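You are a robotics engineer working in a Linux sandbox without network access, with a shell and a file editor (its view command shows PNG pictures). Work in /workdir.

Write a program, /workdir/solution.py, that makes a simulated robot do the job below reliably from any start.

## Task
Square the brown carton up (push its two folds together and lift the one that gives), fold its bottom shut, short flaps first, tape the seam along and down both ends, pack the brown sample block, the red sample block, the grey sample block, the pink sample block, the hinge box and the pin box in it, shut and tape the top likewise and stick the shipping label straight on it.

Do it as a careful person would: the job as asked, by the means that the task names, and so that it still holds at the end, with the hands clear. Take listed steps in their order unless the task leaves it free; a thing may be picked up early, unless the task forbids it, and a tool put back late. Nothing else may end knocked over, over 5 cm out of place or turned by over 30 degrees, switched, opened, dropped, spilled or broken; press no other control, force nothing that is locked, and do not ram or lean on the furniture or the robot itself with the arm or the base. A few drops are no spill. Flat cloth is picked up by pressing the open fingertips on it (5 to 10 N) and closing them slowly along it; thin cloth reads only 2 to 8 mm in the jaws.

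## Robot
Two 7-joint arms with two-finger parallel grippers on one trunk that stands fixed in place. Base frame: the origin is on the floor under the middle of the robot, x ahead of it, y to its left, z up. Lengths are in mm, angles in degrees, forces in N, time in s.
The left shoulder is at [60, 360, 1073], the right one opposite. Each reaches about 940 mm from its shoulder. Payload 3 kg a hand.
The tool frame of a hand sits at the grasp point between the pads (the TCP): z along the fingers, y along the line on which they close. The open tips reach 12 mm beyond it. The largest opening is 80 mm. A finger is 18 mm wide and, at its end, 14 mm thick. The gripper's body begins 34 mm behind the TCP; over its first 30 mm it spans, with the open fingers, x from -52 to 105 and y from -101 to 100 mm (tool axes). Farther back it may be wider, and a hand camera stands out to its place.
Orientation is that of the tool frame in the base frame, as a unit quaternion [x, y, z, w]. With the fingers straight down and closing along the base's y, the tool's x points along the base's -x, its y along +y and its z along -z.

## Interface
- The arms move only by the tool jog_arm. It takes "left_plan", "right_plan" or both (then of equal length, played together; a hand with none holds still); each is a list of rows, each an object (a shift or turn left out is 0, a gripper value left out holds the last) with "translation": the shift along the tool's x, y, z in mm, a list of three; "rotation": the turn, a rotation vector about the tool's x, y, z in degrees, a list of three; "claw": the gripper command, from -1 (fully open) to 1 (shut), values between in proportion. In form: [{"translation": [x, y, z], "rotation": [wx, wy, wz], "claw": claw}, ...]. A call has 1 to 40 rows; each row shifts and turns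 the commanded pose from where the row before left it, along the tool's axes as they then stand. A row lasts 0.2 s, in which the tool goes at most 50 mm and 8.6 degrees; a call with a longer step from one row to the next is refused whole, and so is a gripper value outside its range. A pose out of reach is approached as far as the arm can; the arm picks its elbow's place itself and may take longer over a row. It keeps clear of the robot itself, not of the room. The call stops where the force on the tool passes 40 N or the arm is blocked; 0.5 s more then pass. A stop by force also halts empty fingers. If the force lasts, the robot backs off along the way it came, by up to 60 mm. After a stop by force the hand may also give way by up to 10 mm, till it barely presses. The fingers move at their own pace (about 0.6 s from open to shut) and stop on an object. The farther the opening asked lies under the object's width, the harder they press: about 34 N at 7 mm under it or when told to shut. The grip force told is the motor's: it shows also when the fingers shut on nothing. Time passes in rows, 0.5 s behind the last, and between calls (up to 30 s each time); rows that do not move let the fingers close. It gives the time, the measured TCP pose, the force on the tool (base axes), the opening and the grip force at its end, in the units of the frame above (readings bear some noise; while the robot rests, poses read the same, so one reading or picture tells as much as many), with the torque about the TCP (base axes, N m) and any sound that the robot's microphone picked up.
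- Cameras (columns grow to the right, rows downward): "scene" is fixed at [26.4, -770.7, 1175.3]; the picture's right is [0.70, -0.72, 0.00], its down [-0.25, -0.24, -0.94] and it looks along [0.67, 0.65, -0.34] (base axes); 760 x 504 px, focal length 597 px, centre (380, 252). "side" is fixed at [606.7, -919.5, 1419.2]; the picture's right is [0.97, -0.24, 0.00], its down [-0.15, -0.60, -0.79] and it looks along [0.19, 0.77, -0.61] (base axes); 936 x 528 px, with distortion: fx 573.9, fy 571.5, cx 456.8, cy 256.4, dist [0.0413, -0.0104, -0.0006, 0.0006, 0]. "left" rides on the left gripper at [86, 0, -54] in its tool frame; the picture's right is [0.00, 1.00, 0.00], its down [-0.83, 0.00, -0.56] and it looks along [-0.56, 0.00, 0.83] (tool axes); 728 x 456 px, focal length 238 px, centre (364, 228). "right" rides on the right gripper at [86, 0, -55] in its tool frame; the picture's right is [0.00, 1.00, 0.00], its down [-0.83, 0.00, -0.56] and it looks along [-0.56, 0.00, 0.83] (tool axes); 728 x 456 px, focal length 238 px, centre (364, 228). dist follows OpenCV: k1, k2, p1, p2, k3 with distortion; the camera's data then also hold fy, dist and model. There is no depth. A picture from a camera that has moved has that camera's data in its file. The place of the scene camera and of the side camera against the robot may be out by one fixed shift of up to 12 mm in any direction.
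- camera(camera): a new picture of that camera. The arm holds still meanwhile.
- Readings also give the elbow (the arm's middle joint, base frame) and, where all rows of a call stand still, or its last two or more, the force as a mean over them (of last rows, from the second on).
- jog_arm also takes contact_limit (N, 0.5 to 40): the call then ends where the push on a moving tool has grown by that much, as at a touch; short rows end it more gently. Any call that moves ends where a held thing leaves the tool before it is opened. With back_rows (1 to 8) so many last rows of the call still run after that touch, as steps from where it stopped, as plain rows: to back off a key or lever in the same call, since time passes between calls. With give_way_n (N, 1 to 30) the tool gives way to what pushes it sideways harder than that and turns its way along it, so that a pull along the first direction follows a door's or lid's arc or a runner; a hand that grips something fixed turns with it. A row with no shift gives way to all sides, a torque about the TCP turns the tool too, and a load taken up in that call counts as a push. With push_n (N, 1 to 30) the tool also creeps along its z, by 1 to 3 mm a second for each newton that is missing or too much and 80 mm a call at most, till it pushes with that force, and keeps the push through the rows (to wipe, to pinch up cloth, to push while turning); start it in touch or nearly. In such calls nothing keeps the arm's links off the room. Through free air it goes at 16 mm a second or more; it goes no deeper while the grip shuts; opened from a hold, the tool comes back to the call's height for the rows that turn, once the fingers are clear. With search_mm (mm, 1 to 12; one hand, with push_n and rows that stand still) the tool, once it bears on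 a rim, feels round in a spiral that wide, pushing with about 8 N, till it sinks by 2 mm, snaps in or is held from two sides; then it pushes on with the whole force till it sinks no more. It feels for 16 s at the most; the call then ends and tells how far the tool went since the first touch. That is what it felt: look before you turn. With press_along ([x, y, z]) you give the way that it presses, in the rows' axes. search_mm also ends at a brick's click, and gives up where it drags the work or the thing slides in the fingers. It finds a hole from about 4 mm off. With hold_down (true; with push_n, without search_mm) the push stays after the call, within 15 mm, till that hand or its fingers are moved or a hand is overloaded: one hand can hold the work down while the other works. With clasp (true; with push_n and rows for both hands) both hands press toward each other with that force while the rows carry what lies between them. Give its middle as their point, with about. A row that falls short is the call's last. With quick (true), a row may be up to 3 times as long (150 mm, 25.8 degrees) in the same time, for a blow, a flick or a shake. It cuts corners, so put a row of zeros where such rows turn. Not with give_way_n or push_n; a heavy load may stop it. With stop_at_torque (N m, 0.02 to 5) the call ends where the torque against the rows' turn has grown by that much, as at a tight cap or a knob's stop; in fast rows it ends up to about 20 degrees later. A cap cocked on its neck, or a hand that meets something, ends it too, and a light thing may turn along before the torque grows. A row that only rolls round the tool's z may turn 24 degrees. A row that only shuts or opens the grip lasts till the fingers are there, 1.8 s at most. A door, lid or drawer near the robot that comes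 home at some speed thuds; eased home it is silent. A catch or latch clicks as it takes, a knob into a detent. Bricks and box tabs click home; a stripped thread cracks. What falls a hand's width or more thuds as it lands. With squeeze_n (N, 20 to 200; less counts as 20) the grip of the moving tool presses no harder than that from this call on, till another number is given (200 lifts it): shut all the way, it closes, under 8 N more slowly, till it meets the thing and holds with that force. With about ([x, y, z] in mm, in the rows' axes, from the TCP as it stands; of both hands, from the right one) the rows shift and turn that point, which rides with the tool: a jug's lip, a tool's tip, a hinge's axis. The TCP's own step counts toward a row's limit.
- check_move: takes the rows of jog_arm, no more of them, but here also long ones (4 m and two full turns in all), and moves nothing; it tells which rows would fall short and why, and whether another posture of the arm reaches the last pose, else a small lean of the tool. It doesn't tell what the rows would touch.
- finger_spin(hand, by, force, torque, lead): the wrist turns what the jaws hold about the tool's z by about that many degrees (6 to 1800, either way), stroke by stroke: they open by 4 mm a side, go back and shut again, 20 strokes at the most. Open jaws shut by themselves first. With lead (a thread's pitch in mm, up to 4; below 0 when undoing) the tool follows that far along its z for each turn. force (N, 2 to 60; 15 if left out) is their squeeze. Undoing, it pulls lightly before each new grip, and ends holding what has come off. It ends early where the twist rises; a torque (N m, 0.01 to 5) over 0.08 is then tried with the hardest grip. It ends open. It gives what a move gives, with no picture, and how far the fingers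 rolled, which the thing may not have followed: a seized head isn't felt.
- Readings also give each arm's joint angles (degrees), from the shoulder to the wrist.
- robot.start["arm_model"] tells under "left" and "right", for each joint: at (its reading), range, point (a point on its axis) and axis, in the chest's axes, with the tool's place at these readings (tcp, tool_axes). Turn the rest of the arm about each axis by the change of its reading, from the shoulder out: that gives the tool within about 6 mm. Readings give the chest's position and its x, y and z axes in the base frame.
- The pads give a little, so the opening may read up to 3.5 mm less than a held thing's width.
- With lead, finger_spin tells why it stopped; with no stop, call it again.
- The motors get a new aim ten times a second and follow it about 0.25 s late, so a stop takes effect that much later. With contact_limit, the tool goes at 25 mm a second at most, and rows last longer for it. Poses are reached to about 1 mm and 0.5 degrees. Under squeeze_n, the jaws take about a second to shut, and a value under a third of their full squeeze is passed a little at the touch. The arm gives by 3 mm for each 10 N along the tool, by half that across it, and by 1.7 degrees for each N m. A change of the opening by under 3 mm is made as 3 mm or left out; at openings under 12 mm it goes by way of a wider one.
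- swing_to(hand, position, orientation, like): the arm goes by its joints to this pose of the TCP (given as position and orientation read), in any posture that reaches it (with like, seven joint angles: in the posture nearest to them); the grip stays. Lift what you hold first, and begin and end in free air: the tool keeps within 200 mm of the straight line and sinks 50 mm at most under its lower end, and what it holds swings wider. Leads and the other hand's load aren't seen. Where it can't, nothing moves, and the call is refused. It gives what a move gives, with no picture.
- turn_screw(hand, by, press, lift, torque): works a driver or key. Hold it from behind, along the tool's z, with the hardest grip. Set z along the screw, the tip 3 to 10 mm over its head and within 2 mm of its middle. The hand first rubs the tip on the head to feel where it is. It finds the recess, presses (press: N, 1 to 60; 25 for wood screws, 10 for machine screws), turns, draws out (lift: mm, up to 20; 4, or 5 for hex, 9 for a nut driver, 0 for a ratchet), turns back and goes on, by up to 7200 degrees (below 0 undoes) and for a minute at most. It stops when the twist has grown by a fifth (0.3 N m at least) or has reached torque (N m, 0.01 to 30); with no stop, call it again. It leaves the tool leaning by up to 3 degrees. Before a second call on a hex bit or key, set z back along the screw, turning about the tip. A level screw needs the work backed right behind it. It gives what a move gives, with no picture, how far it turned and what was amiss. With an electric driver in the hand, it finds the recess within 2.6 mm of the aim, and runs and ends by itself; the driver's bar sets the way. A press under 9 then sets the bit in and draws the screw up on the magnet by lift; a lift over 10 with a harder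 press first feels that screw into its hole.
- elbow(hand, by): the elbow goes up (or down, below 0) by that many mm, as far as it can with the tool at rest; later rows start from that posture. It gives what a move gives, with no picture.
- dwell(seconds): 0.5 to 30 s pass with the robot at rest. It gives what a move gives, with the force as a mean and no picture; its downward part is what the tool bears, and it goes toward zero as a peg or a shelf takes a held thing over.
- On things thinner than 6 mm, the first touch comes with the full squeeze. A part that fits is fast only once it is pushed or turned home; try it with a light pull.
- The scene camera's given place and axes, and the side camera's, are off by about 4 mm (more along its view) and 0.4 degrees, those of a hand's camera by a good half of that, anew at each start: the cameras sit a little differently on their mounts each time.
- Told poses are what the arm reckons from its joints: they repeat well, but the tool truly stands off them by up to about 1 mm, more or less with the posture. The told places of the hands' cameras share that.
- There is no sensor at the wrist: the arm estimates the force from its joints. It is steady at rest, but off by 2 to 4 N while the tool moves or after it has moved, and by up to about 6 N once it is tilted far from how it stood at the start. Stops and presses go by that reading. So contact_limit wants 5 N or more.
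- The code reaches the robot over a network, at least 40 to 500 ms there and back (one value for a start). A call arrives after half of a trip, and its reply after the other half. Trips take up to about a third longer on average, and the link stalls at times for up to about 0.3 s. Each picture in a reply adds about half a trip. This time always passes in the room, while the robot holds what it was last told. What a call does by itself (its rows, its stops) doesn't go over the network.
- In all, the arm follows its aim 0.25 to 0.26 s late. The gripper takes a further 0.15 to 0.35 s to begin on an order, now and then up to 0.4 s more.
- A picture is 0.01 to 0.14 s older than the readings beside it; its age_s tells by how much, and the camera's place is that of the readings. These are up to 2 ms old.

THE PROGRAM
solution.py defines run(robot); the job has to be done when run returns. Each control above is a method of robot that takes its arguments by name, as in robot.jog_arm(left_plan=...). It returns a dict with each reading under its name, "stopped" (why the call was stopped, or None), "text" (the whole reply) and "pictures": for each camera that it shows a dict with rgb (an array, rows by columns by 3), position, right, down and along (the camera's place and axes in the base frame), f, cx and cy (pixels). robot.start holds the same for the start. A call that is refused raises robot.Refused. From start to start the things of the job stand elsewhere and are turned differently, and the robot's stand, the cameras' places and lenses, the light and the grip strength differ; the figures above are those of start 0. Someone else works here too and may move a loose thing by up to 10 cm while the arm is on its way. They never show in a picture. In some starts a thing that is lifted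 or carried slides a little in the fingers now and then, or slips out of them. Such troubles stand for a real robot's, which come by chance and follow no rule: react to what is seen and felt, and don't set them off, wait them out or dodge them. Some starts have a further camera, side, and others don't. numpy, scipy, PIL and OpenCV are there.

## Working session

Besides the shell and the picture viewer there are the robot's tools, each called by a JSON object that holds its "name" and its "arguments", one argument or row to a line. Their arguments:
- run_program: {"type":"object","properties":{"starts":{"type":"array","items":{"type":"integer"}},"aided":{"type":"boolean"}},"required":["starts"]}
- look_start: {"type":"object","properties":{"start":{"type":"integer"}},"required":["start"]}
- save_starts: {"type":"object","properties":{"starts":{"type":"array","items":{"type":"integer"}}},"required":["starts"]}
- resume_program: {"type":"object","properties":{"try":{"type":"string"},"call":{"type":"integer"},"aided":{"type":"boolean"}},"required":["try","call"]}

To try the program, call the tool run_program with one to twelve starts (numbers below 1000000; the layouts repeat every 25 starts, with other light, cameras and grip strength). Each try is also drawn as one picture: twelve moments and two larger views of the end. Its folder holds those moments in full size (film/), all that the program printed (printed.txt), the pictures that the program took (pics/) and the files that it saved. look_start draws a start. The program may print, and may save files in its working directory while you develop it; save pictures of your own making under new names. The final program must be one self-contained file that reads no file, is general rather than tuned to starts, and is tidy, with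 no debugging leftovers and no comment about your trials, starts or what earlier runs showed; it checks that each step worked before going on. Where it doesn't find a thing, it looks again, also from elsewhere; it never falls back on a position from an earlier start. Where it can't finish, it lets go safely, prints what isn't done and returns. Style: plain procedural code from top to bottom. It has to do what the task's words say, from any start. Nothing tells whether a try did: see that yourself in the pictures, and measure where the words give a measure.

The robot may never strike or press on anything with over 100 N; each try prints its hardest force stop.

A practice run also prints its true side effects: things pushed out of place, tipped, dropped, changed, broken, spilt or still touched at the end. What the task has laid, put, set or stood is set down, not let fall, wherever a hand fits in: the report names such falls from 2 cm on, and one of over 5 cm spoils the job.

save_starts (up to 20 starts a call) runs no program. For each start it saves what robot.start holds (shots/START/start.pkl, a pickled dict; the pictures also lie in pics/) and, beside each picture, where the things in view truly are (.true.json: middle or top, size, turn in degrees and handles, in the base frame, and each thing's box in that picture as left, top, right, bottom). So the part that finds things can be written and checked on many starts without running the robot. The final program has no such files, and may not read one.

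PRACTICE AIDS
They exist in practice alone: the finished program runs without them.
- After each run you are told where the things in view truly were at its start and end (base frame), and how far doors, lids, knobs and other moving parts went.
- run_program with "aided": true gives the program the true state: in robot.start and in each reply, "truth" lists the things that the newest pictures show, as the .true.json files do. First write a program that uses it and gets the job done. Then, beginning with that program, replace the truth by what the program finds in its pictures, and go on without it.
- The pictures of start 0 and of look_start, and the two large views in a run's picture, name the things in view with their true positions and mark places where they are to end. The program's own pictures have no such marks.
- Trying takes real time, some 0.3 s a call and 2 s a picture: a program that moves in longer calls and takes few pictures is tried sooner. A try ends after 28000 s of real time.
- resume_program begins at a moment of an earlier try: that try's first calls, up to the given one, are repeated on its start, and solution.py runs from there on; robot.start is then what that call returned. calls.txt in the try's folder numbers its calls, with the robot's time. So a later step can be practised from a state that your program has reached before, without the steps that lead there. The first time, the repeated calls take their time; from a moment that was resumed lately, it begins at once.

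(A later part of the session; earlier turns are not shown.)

```bash
cd /workdir; ls; wc -l src/*; cat dev/mk.sh; grep "passed its" runs/086_start121/trace.txt | head
```

```text
__pycache__
dev
pics
runs
shots
solution.py
src
start0
tmp
   76 src/a_base.py
  255 src/b_arm.py
  324 src/c_see.py
   91 src/d_survey.py
  148 src/e_gun.py
  236 src/f_items.py
  128 src/g_square.py
   87 src/h_flaps.py
  163 src/i_tape.py
   66 src/j_turn.py
   48 src/k_pack.py
  111 src/l_label.py
   71 src/m_run.py
 1804 total
#!/bin/bash
cd /workdir; cat src/[a-y]_*.py $(for f in "$@"; do echo dev/$f; done) > solution.py; python3 -m py_compile solution.py && python3 -m pyflakes solution.py 2>/dev/null | head; echo built $(wc -l < solution.py)
330 692.7 drag_item [760, 44, 786] F[0.9, -0.2, 1.9] T[0.08, 0.21, 0.14] o15.7 q[32, 57, -9, 76, -4, 37, 51] stopped in row 3 (left hand): the force on the tool passed its limit at 40 N (the readings 
```

```bash
cd /workdir; cat src/a_base.py src/b_arm.py
```

```text
"""Erects a flat carton, tapes its bottom, packs it, tapes its top and labels it.

Lengths are in mm, angles in degrees. A pose is a pair (position, rotation matrix) in the base frame.
"""
import re

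import cv2
import numpy as np
from scipy.spatial.transform import Rotation

X, Y, Z = np.eye(3)
DOWN = np.diag([-1.0, 1.0, -1.0])
HANDS = ("left", "right")
SIDE = {"left": 1, "right": -1}

TABLE = 740.0
TABLE_FRONT = 535.0

state = {}


class Trouble(Exception):
    """A step that could not be done."""


# ---------------------------------------------------------------- geometry

def vec(*values):
    return np.array(values, float)


def unit(v):
    return np.asarray(v, float) / np.linalg.norm(v)


def sin(angle):
    return np.sin(np.radians(angle))


def cos(angle):
    return np.cos(np.radians(angle))


def wrap(angle, period=360):
    return (angle + period / 2) % period - period / 2


def rot(axis, angle):
    return Rotation.from_rotvec(unit(axis) * np.radians(angle)).as_matrix()


def tool(z, x):
    """The rotation of a hand whose fingers point along z and whose camera stands out toward x."""
    z = unit(z)
    x = unit(x - z * np.dot(x, z))
    return np.column_stack([x, np.cross(z, x), z])


def cuboid(low, high):
    return np.array([[x, y, z] for x in (low[0], high[0]) for y in (low[1], high[1]) for z in (low[2], high[2])], float)


def lattice(low, high, step=13):
    grid = np.meshgrid(*(np.linspace(a, b, int(np.ceil(abs(b - a) / step)) + 1) for a, b in zip(low, high)))
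    return np.stack(grid, -1).reshape(-1, 3)


def disc(centre, radius):
    angles = np.arange(0, 360, 12)
    return np.asarray(centre, float) + radius * np.column_stack([cos(angles), sin(angles), 0 * angles])


def placed(parts, x, y, yaw, z=TABLE):
    turn = rot(Z, yaw)
    return [part @ turn.T + vec(x, y, z) for part in parts]


# ---------------------------------------------------------------- the arms

LINKS = ((0, 333, 0), (0, 0, -90), (0, 316, 90), (82.5, 0, 90), (-82.5, 384, -90), (0, 0, 90), (88, 0, 90))
LOWEST = vec(-164, -99, -164, -174, -164, 1, -164)
HIGHEST = vec(164, 99, 164, -6, 164, 213, 164)
REST = {"left": (vec(560, 150, 1100), DOWN), "right": (vec(540, -600, 1100), DOWN)}


def shoulder(hand):
    return vec(60, 360 * SIDE[hand], 1073)


def link_angles(hand, readings):
    s = -SIDE[hand]
    return vec(s, 1, s, -1, s, -1, s) * readings + vec(0, 0, 0, 0, 0, 180, 45 * s)


def tool_pose(hand, angles):
    position, turn = shoulder(hand) - 333 * Z, np.eye(3)
    for (offset, length, twist), angle in zip(LINKS, angles):
        position = position + offset * turn[:, 0]
        turn = turn @ rot(X, twist) @ rot(Z, angle)
        position = position + length * turn[:, 2]
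    return position + 207 * turn[:, 2], turn @ rot(Z, 180 + 45 * SIDE[hand])


def postures(hand, pose):
    """All sets of link angles that reach the pose, for every second degree of the last joint."""
    def back(turn, angles):
        return turn @ Rotation.from_rotvec(-np.nan_to_num(angles)[:, None] * Z).as_matrix()

    position, turn = pose[:2]
    quarter = rot(X, 90)
    q7 = np.radians(np.arange(-164, 165, 2))
    link6 = back(turn @ rot(Z, -180 - 45 * SIDE[hand]), q7) @ quarter.T
    span = shoulder(hand) - (position - 207 * turn[:, 2] - 88 * link6[:, :, 0])
    span6 = np.einsum("nji,nj->ni", link6, span)
    upper, lower = np.hypot(316, 82.5), np.hypot(384, 82.5)
    found = []
    with np.errstate(invalid="ignore"):
        q4 = np.arccos((upper ** 2 + lower ** 2 - (span ** 2).sum(1)) / (2 * upper * lower))
        q4 += np.arctan2(316, 82.5) + np.arctan2(384, 82.5) - 2 * np.pi
        across = 82.5 - 82.5 * np.cos(q4) - 316 * np.sin(q4)
        bend = np.arccos((82.5 * np.sin(q4) - 316 * np.cos(q4) - 384) / np.hypot(span6[:, 0], span6[:, 1]))
        for wrist in (1, -1):
            q6 = (np.arctan2(span6[:, 0], span6[:, 1]) + wrist * bend) % (2 * np.pi)
            link5 = back(link6, q6) @ quarter.T
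            span5 = np.einsum("nji,nj->ni", link5, span)
            q5 = np.arctan2(-span5[:, 1] / across, span5[:, 0] / across)
            link3 = back(back(link5, q5) @ quarter, q4) @ quarter.T
            for k in (1, -1):
                q1 = np.arctan2(k * link3[:, 1, 2], k * link3[:, 0, 2])
                q2 = k * np.arccos(np.clip(link3[:, 2, 2], -1, 1))
                q3 = np.arctan2(k * link3[:, 2, 1], -k * link3[:, 2, 0])
                found.append(np.degrees(np.column_stack([q1, q2, q3, q4, q5, q6, q7])))
        found = np.vstack(found)
        return found[((found > LOWEST) & (found < HIGHEST)).all(1)]


def joint_room(angles):
    return np.minimum(angles - LOWEST, HIGHEST - angles)


def leeway(hand, pose):
    """How far the joints can keep off their limits in that pose; 0 if it is out of reach."""
    return joint_room(postures(hand, pose)).min(1).max(initial=0)


def reachable(hand, pose):
    """Whether the arm gets there elbow up, with room left in all its joints."""
    found = postures(hand, pose)
    return bool(((joint_room(found).min(1) > 14) & (np.abs(found[:, 2]) < 50) & (np.abs(found[:, 4]) < 90)).any())


def note(reply):
    state["now"].update(reply)
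    state["heard"] += " ".join(re.findall(r"heard: (.*)", reply["text"])) + " "
    return reply


def measured(hand):
    now = state["now"]
    return np.array(now[hand + "_position"], float), Rotation.from_quat(now[hand + "_orientation"]).as_matrix()


def opening(hand):
    return state["now"][hand + "_opening"]


def aim(hand):
    """The pose that the hand was last told to take."""
    return state[hand, "aim"]


def shifted(pose, shift, *width):
    return (pose[0] + shift, pose[1], *width)


def rows_to(start, goal, steps):
    spin = Rotation.from_matrix(start[1].T @ goal[1]).as_rotvec() / steps
    rows = []
    for k in range(steps):
        turn = start[1] @ Rotation.from_rotvec(spin * k).as_matrix()
        rows.append({"translation": (turn.T @ (goal[0] - start[0]) / steps).tolist(), "rotation": np.degrees(spin).tolist()})
        if len(goal) > 2:
            rows[-1]["claw"] = float(np.clip(1 - goal[2] / 40, -1, 1))
    return rows


def move(left=None, right=None, speed=200, turn=40, **options):
    """Leads the hands in step through waypoints (position, rotation[, opening]).

    Gives True if a touch under contact_limit ended the move; any other stop is a Trouble.
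    A stop also takes the press off a hand that holds something down, so that hand is then told its pose again.
    """
    paths = {hand: path if isinstance(path, list) else [path] for hand, path in zip(HANDS, (left, right)) if path}
    count = max(len(path) for path in paths.values())
    paths = {hand: path + path[-1:] * (count - len(path)) for hand, path in paths.items()}
    first = 0
    for _ in range(8):
        rows, waypoint_of_row = {hand: [] for hand in paths}, []
        for i in range(first, count):
            legs = {hand: (path[i - 1] if i > first else aim(hand), path[i]) for hand, path in paths.items()}
            seconds = max(max(np.linalg.norm(b[0] - a[0]) / speed, np.degrees(Rotation.from_matrix(a[1].T @ b[1]).magnitude()) / turn)
                          for a, b in legs.values())
            steps = max(1, int(np.ceil(seconds / 0.2 - 1e-6)))
            waypoint_of_row += [i] * steps
            for hand, (a, b) in legs.items():
                rows[hand] += rows_to(a, b, steps)
        for done in range(0, len(waypoint_of_row), 40):
            reply = note(state["robot"].jog_arm(**{hand + "_plan": rows[hand][done:done + 40] for hand in rows}, **options))
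            stop = reply["stopped"] or "".join(re.findall(r".*out of reach.*", reply["text"]))
            if stop:
                break
        else:
            state.update({(hand, "aim"): path[-1][:2] for hand, path in paths.items()})
            return False
        eased = {hand: aim(hand) for hand in HANDS if hand not in paths and np.linalg.norm(aim(hand)[0] - measured(hand)[0]) > 2}
        state.update({(hand, "aim"): measured(hand) for hand in (HANDS if reply["stopped"] else paths)})
        touched = "as much as was asked" in stop or ("contact_limit" in options and "passed its limit" in stop and "back" not in stop)
        if not touched and "held thing left" not in stop:
            raise Trouble(stop)
        if eased:
            move(**eased, speed=30)
        if touched:
            return True
        first = waypoint_of_row[min(done + int(re.search(r"row (\d+)", stop).group(1)), len(waypoint_of_row)) - 1]
    raise Trouble("the move was stopped again and again")


def move_both(steps, **options):
    """Like move, for a list of steps that each hold a waypoint for either hand."""
    return move(*([step[hand] for step in steps] for hand in HANDS), **options)


def settle(*hands):
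    """Takes the pose of a hand that rests in free air for the one that it was told, which clears errors that add up."""
    note(state["robot"].dwell(seconds=0.5))
    state.update({(hand, "aim"): measured(hand) for hand in hands})


def grip(hand, width, **options):
    move(**{hand: shifted(aim(hand), 0, width)}, **options)


def hand_points(position, turn, width):
    """Points all over a hand in that pose."""
    boxes = [((-32, -101, -104), (32, 101, -34)), ((-52, -22, -94), (-32, 22, -34)), ((67, -18, -73), (105, 18, -35)),
             ((-46, -46, -260), (46, 46, -104))]
    for s in (1, -1):
        boxes += [((-9, s * width / 2, -12), (9, s * (width / 2 + 14), 12)), ((-10, s * (width / 2 + 3), -34), (10, s * (width / 2 + 26), -12))]
    return np.vstack([lattice(*box) for box in boxes]) @ turn.T + position


def depth_in_carton(pose):
    """How far a hand in that pose would have to be raised to keep well clear of the opened carton."""
    if not state["shape"]:
        return 0
    values = state["carton"]
    corners, points = (points @ rot(Z, values[2]) for points in (np.vstack(carton_shape(values, *state["shape"][1:])), hand_points(*pose, 80)))
    low, high = corners.min(0) - 20, corners.max(0) + 20
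    return (high[2] - points[((points > low) & (points < high)).all(1), 2]).max(initial=0)


def glide(hand, goal, like=None):
    """Waypoints to goal along which all joints turn evenly, to the posture nearest to the present one or to like.

    Where that way would sag or graze the carton, it is raised.
    """
    start = link_angles(hand, state["now"][hand + "_joint angles"])
    found = postures(hand, goal)
    if not len(found):
        raise Trouble(f"the {hand} arm can't reach {np.round(goal[0])}")
    wanted = start if like is None else like
    cost = ((found - wanted) ** 2).sum(1) + 6 * (np.maximum(0, 30 - joint_room(found)) ** 2).sum(1)
    if like is None:
        cost += 3 * (found[:, [2, 4]] ** 2).sum(1) + 1e6 * (joint_room(found).min(1) < 12)
    change = found[cost.argmin()] - start
    steps = int(max(np.abs(change).max() / 7, np.linalg.norm(goal[0] - aim(hand)[0]) / 36)) + 1
    floor = min(goal[0][2], aim(hand)[0][2])
    way = [tool_pose(hand, start + change * k / steps) for k in range(1, steps)]
    way = [(np.maximum(position, (-np.inf, -np.inf, floor)), turn) for position, turn in way]
    depths, ks = vec(*map(depth_in_carton, way)), np.arange(1, steps)
    lifts = [min((depths - 15 * np.abs(ks - k)).max(), 35 * k, 35 * (steps - k)) for k in ks]
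    return [shifted(pose, lift * Z, *goal[2:]) for pose, lift in zip(way, lifts)] + [goal]


def travel(left=None, right=None, like=(None, None), **options):
    """Takes the hands through free air."""
    move(*(goal and glide(hand, goal, posture) for hand, goal, posture in zip(HANDS, (left, right), like)), speed=240, turn=42, **options)


def raised(hand, pose, z):
    """The pose at height z, drawn toward the shoulder if the arm doesn't reach that far up there."""
    inward = unit(vec(*(shoulder(hand) - pose[0])[:2], 0))
    poses = [(vec(*pose[0][:2], z) + pull * inward, *pose[1:]) for pull in range(0, 121, 10)]
    return next((above for above in poses if leeway(hand, shifted(above, -4 * inward)) > 10), poses[0])


def rise(hand, z, **options):
    start = aim(hand)
    if start[0][2] < z:
        move(**{hand: [raised(hand, start, height) for height in (min(start[0][2] + 110, z), z)]}, **options)


def facing(hand, eye, target):
    """A pose that puts a hand's camera at eye, or as near to it as the arm can, looking at target."""
    for shift in sorted(lattice((-60, -60, 0), (60, 60, 90), 30), key=np.linalg.norm):
        along = unit(target - eye - shift)
        right = unit(np.cross(Z, along))
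        turn = np.column_stack([right, np.cross(along, right), along]) @ np.array([unit(MOUNT[key]) for key in AXES])
        pose = eye + shift - turn @ MOUNT["position"], turn
        if leeway(hand, pose) > 20:
            return pose
    raise Trouble(f"the {hand} hand's camera can't be brought to {np.round(eye)}")


def arm_shape(hand):
    """The fingers, the gripper, the wrist and the forearm, generously."""
    position, turn = measured(hand)
    half = opening(hand) / 2
    parts = [cuboid((-13, s * (half - 4), -36), (13, s * (half + 22), 16)) for s in (1, -1)]
    parts += [cuboid((-36, -105, -108), (36, 105, -30)), cuboid((-56, -26, -100), (109, 26, -30)), cuboid((-60, -60, -290), (60, 60, -100))]
    ball = cuboid((-80, -80, -80), (80, 80, 80))
    return [part @ turn.T + position for part in parts] + [np.vstack([ball + position - 230 * turn[:, 2], ball + state["now"][hand + "_elbow"]])]


def look(hand):
    """A picture from a hand's camera, with the other arm masked out."""
    pic = prepare(note(state["robot"].camera(camera=hand))["pictures"][hand], hand, opening(hand))
    ahead = [part for part in arm_shape(HANDS[hand == "left"]) if ((part - pic["position"]) @ pic["along"]).min() > 10]
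    pic["free"] *= silhouette(pic, ahead) == 0
    return pic
```

```bash
cd /workdir; cat src/c_see.py src/d_survey.py
```

```text
# ---------------------------------------------------------------- seeing

AXES = ("right", "down", "along")
MOUNT = {"position": vec(85.6, 0, -54), "right": Y, "down": vec(-0.827, 0, -0.562), "along": vec(-0.562, 0, 0.827)}


def project(pic, points):
    rays = np.asarray(points, float) - pic["position"]
    depth = np.maximum(rays @ pic["along"], 5.0)
    column = pic["cx"] + pic["f"] * (rays @ pic["right"]) / depth
    row = pic["cy"] + pic["f"] * (rays @ pic["down"]) / depth
    return np.stack([column, row], -1) - 0.5


def silhouette(pic, parts, window=None, zoom=1.0):
    """The picture of some convex parts, as a mask over a window (left, top, width, height)."""
    left, top, width, height = window or (0, 0) + pic["rgb"].shape[1::-1]
    mask = np.zeros((round(height * zoom), round(width * zoom)), np.uint8)
    for part in parts:
        corners = (np.clip(project(pic, part), -2000, 3000) - (left, top) + 0.5) * zoom - 0.5
        cv2.fillConvexPoly(mask, cv2.convexHull(np.round(corners * 16).astype(np.int32)), 255, cv2.LINE_8, 4)
    return mask


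def from_above(pic, image, z, area, step):
    """The image laid onto the level plane z; rows run along x and columns along y."""
    xs, ys = np.meshgrid(np.arange(area[0], area[1], step), np.arange(area[2], area[3], step), indexing="ij")
    pixels = project(pic, np.stack([xs, ys, np.full(xs.shape, z)], -1)).astype(np.float32)
    return cv2.remap(image, pixels[..., 0], pixels[..., 1], cv2.INTER_LINEAR)


def prepare(pic, hand, opening):
    """Adds to a hand's picture which pixels are free of the hand, and its colours against the table's."""
    pic = dict(pic, **{key: np.array(pic[key], float) for key in MOUNT})
    turn = np.column_stack([pic[key] for key in AXES]) @ np.array([MOUNT[key] for key in AXES])
    pic["position"] += turn @ state.get((hand, "mount error"), np.zeros(3))
    parts = [cuboid((-32, -101, -45), (32, 101, -32))]
    for s in (1, -1):
        parts.append(cuboid((-11, s * (opening / 2 - 3), -14), (11, s * (opening / 2 + 17), 14)))
        parts.append(cuboid((-12, s * (opening / 2 - 3), -36), (12, s * (opening / 2 + 30), -10)))
    pic["free"] = (silhouette(dict(pic, **MOUNT), parts) == 0).astype(np.float32)
    logs = np.log(cv2.GaussianBlur(pic["rgb"].astype(np.float32), (0, 0), 0.6) + 4)
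    if (hand, "grey") not in state:
        area = (TABLE_FRONT + 10, 880, -800, 300)
        samples = from_above(pic, logs, TABLE, area, 4)[from_above(pic, pic["free"], TABLE, area, 4) > 0.99]
        state[hand, "grey"] = np.median(samples[np.ptp(samples, axis=1) < 0.35], axis=0)
    logs = logs - state[hand, "grey"]
    unclipped = ramp(pic["rgb"].min(-1).astype(np.float32), 250, 200)
    pic["red"], pic["blue"] = ((logs[..., k] - logs[..., 1]) * unclipped for k in (0, 2))
    pic["light"] = logs.mean(-1)
    return pic


def mount_error(pics):
    """How far a camera sits off its mount, from where the black pads of the open fingers show in its pictures."""
    def pads(shift):
        return [cuboid((-8.2, s * 39.9, -3.7), (8.2, s * 49.0, 11.1)) - shift for s in (1, -1)]

    light = np.max([pic["light"] for pic in pics], axis=0)
    pic = dict(pics[0], free=np.ones_like(light), **MOUNT)
    black = np.percentile(light[silhouette(pic, pads(0)) > 0], 40)
    shift, quality = fit(pads, (0, 0, 0), (5, 5, 5), [(pic, ramp(light, black + 0.5, black + 0.2))], (8, 4, 2))
    return shift if quality > 0.6 else np.zeros(3)


def ramp(values, zero, one):
    return np.clip((values - zero) / (one - zero), 0, 1).astype(np.float32)


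def colour_mask(pic, colour):
    """How much each pixel looks like that colour, from 0 to 1."""
    red, blue, light = pic["red"], pic["blue"], pic["light"]
    glaring = ramp(pic["rgb"][..., 0].astype(np.float32), 200, 225)
    if colour == "brown":
        tinted = ramp(red - blue, 0.2, 0.42) * ramp(blue, -0.08, -0.18) * ramp(red, -0.05, 0.05)
        return np.maximum(tinted, glaring * ramp(blue, -0.04, -0.09)) * ramp(red + blue, 0.45, 0.25)
    if colour == "red":
        return ramp(red, 0.25, 0.5) * ramp(red + blue, 0.2, 0.4)
    if colour == "pink":
        tinted = ramp(red + blue, 0.03, 0.12) * ramp(red, 0.03, 0.1) * ramp(blue, -0.25, -0.15)
        return np.maximum(tinted, glaring * ramp(blue, -0.08, -0.04)) * ramp(red, 0.55, 0.4)
    if colour == "blue":
        return ramp(blue - red, 0.25, 0.5) * ramp(blue, 0.0, 0.15)
    if colour == "green":
        return ramp(-red - blue, 0.2, 0.45)
    small = cv2.resize(light, None, fx=0.25, fy=0.25, interpolation=cv2.INTER_AREA)
    around = cv2.medianBlur(np.uint8(np.clip(128 + 50 * small, 0, 255)), 55)
    lighter = light - cv2.resize((around.astype(np.float32) - 128) / 50, light.shape[::-1])
    return ramp(np.hypot(red, blue), 0.2, 0.1) * ramp(lighter, 0.5, 0.8)


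def fit(shape, guess, spread, views, blurs=(8, 4, 2, 1)):
    """Bends the parameters of shape till its silhouette covers the masks of views, [(picture, mask), ...].

    Gives the parameters, and the share of the outline that the masks bear out.
    """
    guess, spread = np.array(guess, float), np.array(spread, float)
    values = guess.copy()
    for blur in blurs:
        zoom, frames = min(1.0, 2.0 / blur), []
        for pic, mask in views:
            corners = project(pic, np.vstack(shape(values)))
            low = np.clip(corners.min(0) - 5 * blur - 10, 0, np.subtract(mask.shape[::-1], 32)).astype(int)
            size = (np.clip(corners.max(0) + 5 * blur + 10, low + 32, mask.shape[::-1]).astype(int) - low) // 16 * 16
            crop = np.s_[low[1]:low[1] + size[1], low[0]:low[0] + size[0]]
            seen, free = (cv2.resize(image[crop], None, fx=zoom, fy=zoom, interpolation=cv2.INTER_AREA)
                          for image in (mask, pic["free"]))
            frames.append((pic, (*low, *size), seen, free))

        def misses(trial):
            parts, out = shape(trial), []
            for pic, window, seen, free in frames:
                drawn = cv2.resize(silhouette(pic, parts, window, 3 * zoom), seen.shape[::-1], interpolation=cv2.INTER_AREA)
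                out.append(cv2.GaussianBlur((drawn / np.float32(255) - seen) * free, (0, 0), blur * zoom).ravel())
            return np.concatenate(out)

        size = 0.05 * blur
        for _ in range(8):
            slopes = np.array([misses(values + d) - misses(values - d) for d in np.diag(spread * size)]) / (2 * size)
            weight = 0.5 * np.eye(len(values))
            change = np.linalg.solve(slopes @ slopes.T + weight, weight @ ((guess - values) / spread) - slopes @ misses(values))
            values += change * spread
            if np.abs(change).max() < 0.01 * blur:
                break
    good = total = 0
    for pic, mask in views:
        drawn = cv2.blur(silhouette(pic, shape(values)), (7, 7))
        for band, wanted in (((drawn > 190) & (drawn < 255), mask > 0.5), ((drawn > 0) & (drawn < 65), mask < 0.5)):
            good += (band * wanted * pic["free"]).sum()
            total += (band * pic["free"]).sum()
    return values, 2 * good / max(total, 60) - 1


def search(layers, area, step, yaws):
    """Where a pattern of rectangles fits best: (score, x, y, yaw).

    layers pairs each picture from above with its rectangles (weight, x0, x1, y0, y1).
    """
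    reach = max(np.hypot(np.abs(box[1:3]).max(), np.abs(box[3:]).max()) for _, boxes in layers for box in boxes)
    half = int(reach / step) + 1
    xs, ys = np.mgrid[-half:half + 1, -half:half + 1] * step
    best = (-9.0, 0, 0, 0)
    for yaw in yaws:
        u, v = xs * cos(yaw) + ys * sin(yaw), ys * cos(yaw) - xs * sin(yaw)
        score = 0
        for image, boxes in layers:
            kernel = np.zeros(u.shape, np.float32)
            for weight, x0, x1, y0, y1 in boxes:
                inside = ramp(np.minimum(u - x0, x1 - u), -step / 2, step / 2) * ramp(np.minimum(v - y0, y1 - v), -step / 2, step / 2)
                kernel += weight * inside / inside.sum()
            score = score + cv2.filter2D(image, -1, kernel, borderType=cv2.BORDER_CONSTANT)
        i, j = np.unravel_index(score.argmax(), score.shape)
        best = max(best, (float(score[i, j]), area[0] + i * step, area[2] + j * step, yaw))
    return best


# ---------------------------------------------------------------- the things of the job

BLOCK, SMALL_BOX = (70, 48, 22), (72, 45, 32)
ITEMS = {"brown sample block": ("brown", BLOCK), "red sample block": ("red", BLOCK),
         "grey sample block": ("grey", BLOCK), "pink sample block": ("pink", BLOCK),
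         "hinge box": ("blue", SMALL_BOX), "pin box": ("green", SMALL_BOX)}


def flat_shape(values):
    """The flat carton by the middle of its outline; its folds run along its x."""
    return placed([cuboid((-50.5, -204.5, 9), (50.5, 204.5, 11)), cuboid((-135.5, -201, 9), (135.5, 201, 11))], *values)


def see_flat_carton(pic):
    mask = colour_mask(pic, "brown")
    area = (470, 1000, -800, 150)
    top = from_above(pic, (2 * mask - 1) * pic["free"], TABLE + 12, area, 6)
    _, *guess = search([(top, [(2, -136, 136, -205, 205), (-1, -156, 156, -225, 225)])], area, 6, range(-45, 46, 5))
    return fit(flat_shape, guess, (10, 10, 3), [(pic, mask)], (4, 2, 1))


def stances(name):
    """An item's size along its x, y and z when it lies flat, stands on its side and stands on its end."""
    length, width, height = ITEMS[name][1]
    return (length, width, height), (length, height, width), (width, height, length)


def item_bounds(size):
    return (-size[0] / 2, -size[1] / 2, 0), (size[0] / 2, size[1] / 2, size[2])


def item_shape(size, values):
    return placed([cuboid(*item_bounds(size))], *values)


def see_grey_block(pic, size, area, step, yaws):
    """Finds the grey block by the edges of its top, which is only a little lighter than the table."""
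    a, b = size[0] / 2 - 1, size[1] / 2 - 1
    images = pic["light"], cv2.erode(pic["free"], np.ones((7, 7))), ramp(np.hypot(pic["red"], pic["blue"]), 0.08, 0.16)
    light, free, tinted = (from_above(pic, image, TABLE + size[2], area, step) for image in images)
    edges = np.tanh((light - cv2.GaussianBlur(light, (0, 0), 4 / step)) / 0.08) * free
    outline = [(weight * (a + k) * (b + k) / (4 * (a + b)), -a - k, a + k, -b - k, b + k) for weight, k in ((2, 0), (-1, -4), (-1, 4))]
    score, *values = search([(edges, outline), (tinted, [(-2, 3 - a, a - 3, 3 - b, b - 3)])], area, step, yaws)
    return vec(*values), float(ramp(np.array(score), 0.6, 1.3))


def see_item_near(pic, name, size, guess, blurs=(4, 2, 1)):
    """Fits an item of that size, with its white sticker, that is about at guess."""
    colour, (x, y, yaw) = ITEMS[name][0], guess
    if colour == "grey":
        return see_grey_block(pic, size, (x - 60, x + 60, y - 60, y + 60), 1, yaw + np.arange(-15, 16, 1.5))
    near = silhouette(pic, item_shape((size[0] + 6, size[1] - 2, size[2]), guess)) / np.float32(255)
    sticker = near * ramp(np.hypot(pic["red"], pic["blue"]), 0.3, 0.2) * ramp(pic["light"], 0.1, 0.4)
    return fit(lambda values: item_shape(size, values), guess, (8, 8, 12), [(pic, np.maximum(colour_mask(pic, colour), sticker))], blurs)


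def see_item(pic, name, size, others):
    """Finds an item of that size on the table, outside the shapes of the others."""
    colour, a, b = ITEMS[name][0], size[0] / 2, size[1] / 2
    area = (TABLE_FRONT - 25, 940, -260, state["table end"] + 20)
    pic = dict(pic, free=pic["free"] * (silhouette(pic, others) == 0))
    if colour == "grey":
        return see_item_near(pic, name, size, see_grey_block(pic, size, area, 2, range(0, 180, 6))[0])
    body = from_above(pic, colour_mask(pic, colour) * pic["free"], TABLE + 0.6 * size[2], area, 3)
    body = cv2.morphologyEx(cv2.medianBlur(body, 5), cv2.MORPH_CLOSE, np.ones((9, 9)))
    score, x, y, yaw = search([(body, [(3, -a, a, -b, b), (-3, -a - 16, a + 16, -b - 16, b + 16)])], area, 3, range(0, 180, 15))
    guesses = [see_item_near(pic, name, size, (x, y, yaw + turn), (8, 4))[0] for turn in (0, 45, 90, 135)]
    values, quality = max((see_item_near(pic, name, size, guess) for guess in guesses), key=lambda found: found[1])
    return values, quality if score > 0.6 else 0


def gun_shape(values, on_back):
    """The red parts of the tape gun, by the middle of its handle; x runs toward the roller.

    When it lies on its back, its side plate hides most of the roll's hub.
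    """
    if on_back:
        hub = disc((130, -27, 51), 36)
        return placed([cuboid((-59, -12, 9), (71, 10, 37)), hub[hub[:, 1] < -37]], *values)
    return placed([cuboid((-59, -10, 15), (71, 12, 43)), disc((130, 27, 53), 36)], *values)


def see_gun(pic):
    """Finds the tape gun: x, y, yaw and whether it lies on its back."""
    mask = colour_mask(pic, "red")
    area = (500, 1000, -1000, -380)
    top = from_above(pic, (2 * mask - 1) * pic["free"], TABLE + 45, area, 4)
    handle = [(1.5, -62, 62, -11, 11), (-1.5, -80, 62, -35, 35)]
    hubs = ([(1, 104, 156, 1, 53)], [(0.5, 112, 148, -60, -40), (-0.5, 104, 156, -30, 10)])
    (score, *guess), on_back = max((search([(top, handle + hub)], area, 4, range(-174, 181, 6)), k) for k, hub in enumerate(hubs))
    values, quality = fit(lambda values: gun_shape(values, on_back), guess, (8, 8, 4), [(pic, mask)], (4, 2, 1))
    return vec(*values, on_back), quality if score > 1.5 else 0


def feeder_shape(values):
    """The feeder under the label at values, and the label's free end."""
    return placed([cuboid((-35, -62, 0), (87, 62, 77)), cuboid((-60, -41, 70), (0, 41, 77))], *values)


def see_label(pic, height=75, area=(700, 1050, -300, 300)):
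    """Finds the label at that height over the table: on its feeder, unless told otherwise."""
    def shape(values, margin=0):
        return placed([cuboid((margin - 57, margin - 38, height), (57 - margin, 38 - margin, height))], *values)

    mask = cv2.morphologyEx(colour_mask(pic, "white"), cv2.MORPH_CLOSE, np.ones((5, 5)))
    top = from_above(pic, (2 * mask - 1) * pic["free"], TABLE + height, area, 4)
    score, *guess = search([(top, [(2, -57, 57, -38, 38), (-2, -72, 72, -53, 53)])], area, 4, range(-84, 91, 6))
    inside = silhouette(pic, shape(guess, 7)) / np.float32(255)
    values, quality = fit(shape, guess, (8, 8, 6), [(pic, np.maximum(mask, inside))], (2, 1))
    return values, quality if score > 1.1 else 0


def see_table_end(pic):
    """The y at which the table ends on the left."""
    area = (TABLE_FRONT + 10, 900, 270, 560)
    top = from_above(pic, np.dstack([pic["light"], 3 * pic["blue"]]), TABLE, area, 2)
    edges = np.median(np.abs(top[:, 2:] - top[:, :-2]).sum(-1), axis=0)
    return area[2] + 2 * int(np.argmax(edges > 0.5 * edges.max()))


def carton_parts(shear, upper, lower):
    """The panels of the carton, stood on end about the middle of its walls, with its length along y.

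    upper and lower are the angles of the near, far, left and right flaps: 0 in line with the wall, 90 shut.
    """
    side, normal = vec(sin(shear), -cos(shear), 0), vec(cos(shear), sin(shear), 0)
    walls = ((-85 * side, Y, -X), (85 * side, Y, X), (120 * Y, side, normal), (-120 * Y, side, -normal))
    parts = []
    for i, (middle, along, out) in enumerate(walls):
        wall, flap, hinge = (121, 119, 51) if i < 2 else (86, 80, 47)
        parts.append(middle + cuboid((-wall, 0, -hinge), (wall, 3.5, hinge)) @ [along, out, Z])
        for end, angle in ((Z, upper[i]), (-Z, lower[i])):
            axes = [along, out * cos(angle) + end * sin(angle), end * cos(angle) - out * sin(angle)]
            parts.append(middle + hinge * end + cuboid((-flap, 0, 0), (flap, 3.5, 85)) @ axes)
    return parts


OPEN, SHUT = (0, 0, 0, 0), (90, 90, 90, 90)


def carton_pose(values, lying, lower):
    """The middle of the carton's walls, and its axes; a lying carton has its upper end toward the robot."""
    x, y, yaw, shear = values[:4]
    if lying:
        return vec(x, y, TABLE + 3.5 + 85 * sin(shear)), rot(Z, yaw) @ rot(Y, -90)
    return vec(x, y, TABLE + (52.5 if lower == SHUT else 137)), rot(Z, yaw)


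def carton_shape(values, lower, lying=False):
    middle, turn = carton_pose(values, lying, lower)
    return [part @ turn.T + middle for part in carton_parts(values[3], values[4:], lower)]


def see_carton(pics, guess, upper, lower, lying=False):
    """Fits the opened carton: x, y, yaw, shear and the angles of its upper flaps."""
    def refine(values, blurs):
        return fit(lambda values: carton_shape(values, lower, lying), values, (10, 10, 4, 6, 6, 6, 6, 6), views, blurs)

    views = [(pic, colour_mask(pic, "brown")) for pic in pics]
    rough, _ = fit(lambda place: carton_shape([*place, guess[3], *upper], lower, lying), guess[:3], (20, 20, 8), views, (32, 16, 8))
    values, quality = refine([*rough, guess[3], *upper], (8, 4, 2, 1))
    if upper[2] > upper[0]:
        for short_flaps in ((0, 90), (90, 0), (0, 0)):
            other, other_quality = refine([*values[:6], *short_flaps], (2,))
            if other_quality > quality + 0.02:
                values, quality = other, other_quality
    return values, quality

# ---------------------------------------------------------------- looking over the table

OVER_FLAPS = 990


def survey():
    """Finds how the cameras sit on their mounts, and where everything lies."""
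    pics = {hand: [] for hand in HANDS}
    for left, right in (((646, 130, 1060, 0, 0), (620, -400, 1100, 0, 0)),
                        ((690, 190, 1030, 15, 15), (690, -560, 1050, 15, -15)),
                        ((670, 40, 1030, 8, -15), (690, -340, 1060, 18, 5))):
        travel(*((vec(x, y, z), rot(Z, yaw) @ rot(Y, pitch) @ DOWN, 80) for x, y, z, pitch, yaw in (left, right)))
        for hand in HANDS:
            pics[hand].append(note(state["robot"].camera(camera=hand))["pictures"][hand])
    for hand in HANDS:
        state[hand, "mount error"] = mount_error([prepare(pic, hand, 80) for pic in pics[hand]])
        pics[hand] = [prepare(pic, hand, 80) for pic in pics[hand]]
    state["label"] = best_of(see_label, pics["left"], "the label")
    state["table end"] = np.median([see_table_end(pic) for pic in pics["left"]])
    state["gun"] = best_of(see_gun, pics["right"], "the tape gun")
    state["carton"] = best_of(see_flat_carton, pics["right"][::-1], "the carton")
    note_items(pics["left"], ITEMS)


def best_of(see, pics, what):
    """What see finds in the picture that shows it best."""
    best, best_quality = None, 0.5
    for pic in pics:
        values, quality = see(pic)
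        if quality > best_quality:
            best, best_quality = values, quality
        if best_quality > 0.9:
            break
    if best is None:
        raise Trouble(what + " was not found")
    return best


def note_items(pics, names):
    """Notes where and how these items lie. It draws on further pictures only while one of them is in doubt."""
    carton = carton_shape(state["carton"], *state["shape"][1:]) if state["shape"] else flat_shape(state["carton"])
    qualities, places, sizes = dict.fromkeys(names, 0.5), {}, {}
    for pic in pics:
        for name in sorted(names, key=lambda name: ITEMS[name][0] == "grey"):
            others = [item_shape(sizes[other], places[other])[0] for other in places if other != name]
            for size in stances(name):
                if qualities[name] < 0.85:
                    place, quality = see_item(pic, name, size, carton + feeder_shape(state["label"]) + others)
                    if quality > qualities[name]:
                        qualities[name], places[name], sizes[name] = quality, place, size
        if min(qualities.values()) >= 0.85:
            break
    for name in names:
        if name not in places:
            raise Trouble(f"the {name} was not found")
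    state["items"], state["sizes"] = {name: places[name] for name in names}, sizes


def find_items():
    """Looks over the table again for the items that are still to be packed."""
    def pictures():
        for x, y, pitch, yaw in ((670, 110, 8, 0), (690, 220, 15, 15), (670, 20, 8, -15), (600, 120, 0, 0)):
            rise("left", OVER_FLAPS)
            travel(left=(vec(x, y, 1030), rot(Z, yaw) @ rot(Y, pitch) @ DOWN, 80))
            yield look("left")

    note_items(pictures(), list(state["items"]))


def find_carton(guess, upper, lower, lying=False):
    """Looks at the opened carton from both sides, and notes where it is and in what shape."""
    guesses = [vec(*guess[:4])]
    for lift, reach in ((0, 0), (70, -60), (30, 60)):
        middle, turn = carton_pose(guess, lying, lower)
        target = middle + (0 if lying else 25) * Z
        height = middle[2] + (300 if lying else 290) + lift
        travel(*(facing(hand, vec(600 + reach, middle[1] + 330 * SIDE[hand], height), target) for hand in HANDS))
        state["views"] = [look(hand) for hand in HANDS]
        for start in guesses:
            values, quality = see_carton(state["views"], start, upper, lower, lying)
            if quality > 0.55:
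                state["carton"], state["shape"] = values, (upper, lower, lying)
                return values
        guesses = [vec(*values[:2], guess[2] + yaw, guess[3]) for yaw in (0, 30, -30)]
    raise Trouble("the carton was not found")


def carton_is_at(place, slack=20):
    values = state["carton"]
    return np.linalg.norm(values[:2] - place[:2]) < slack and abs(values[2] - place[2]) < 7
```

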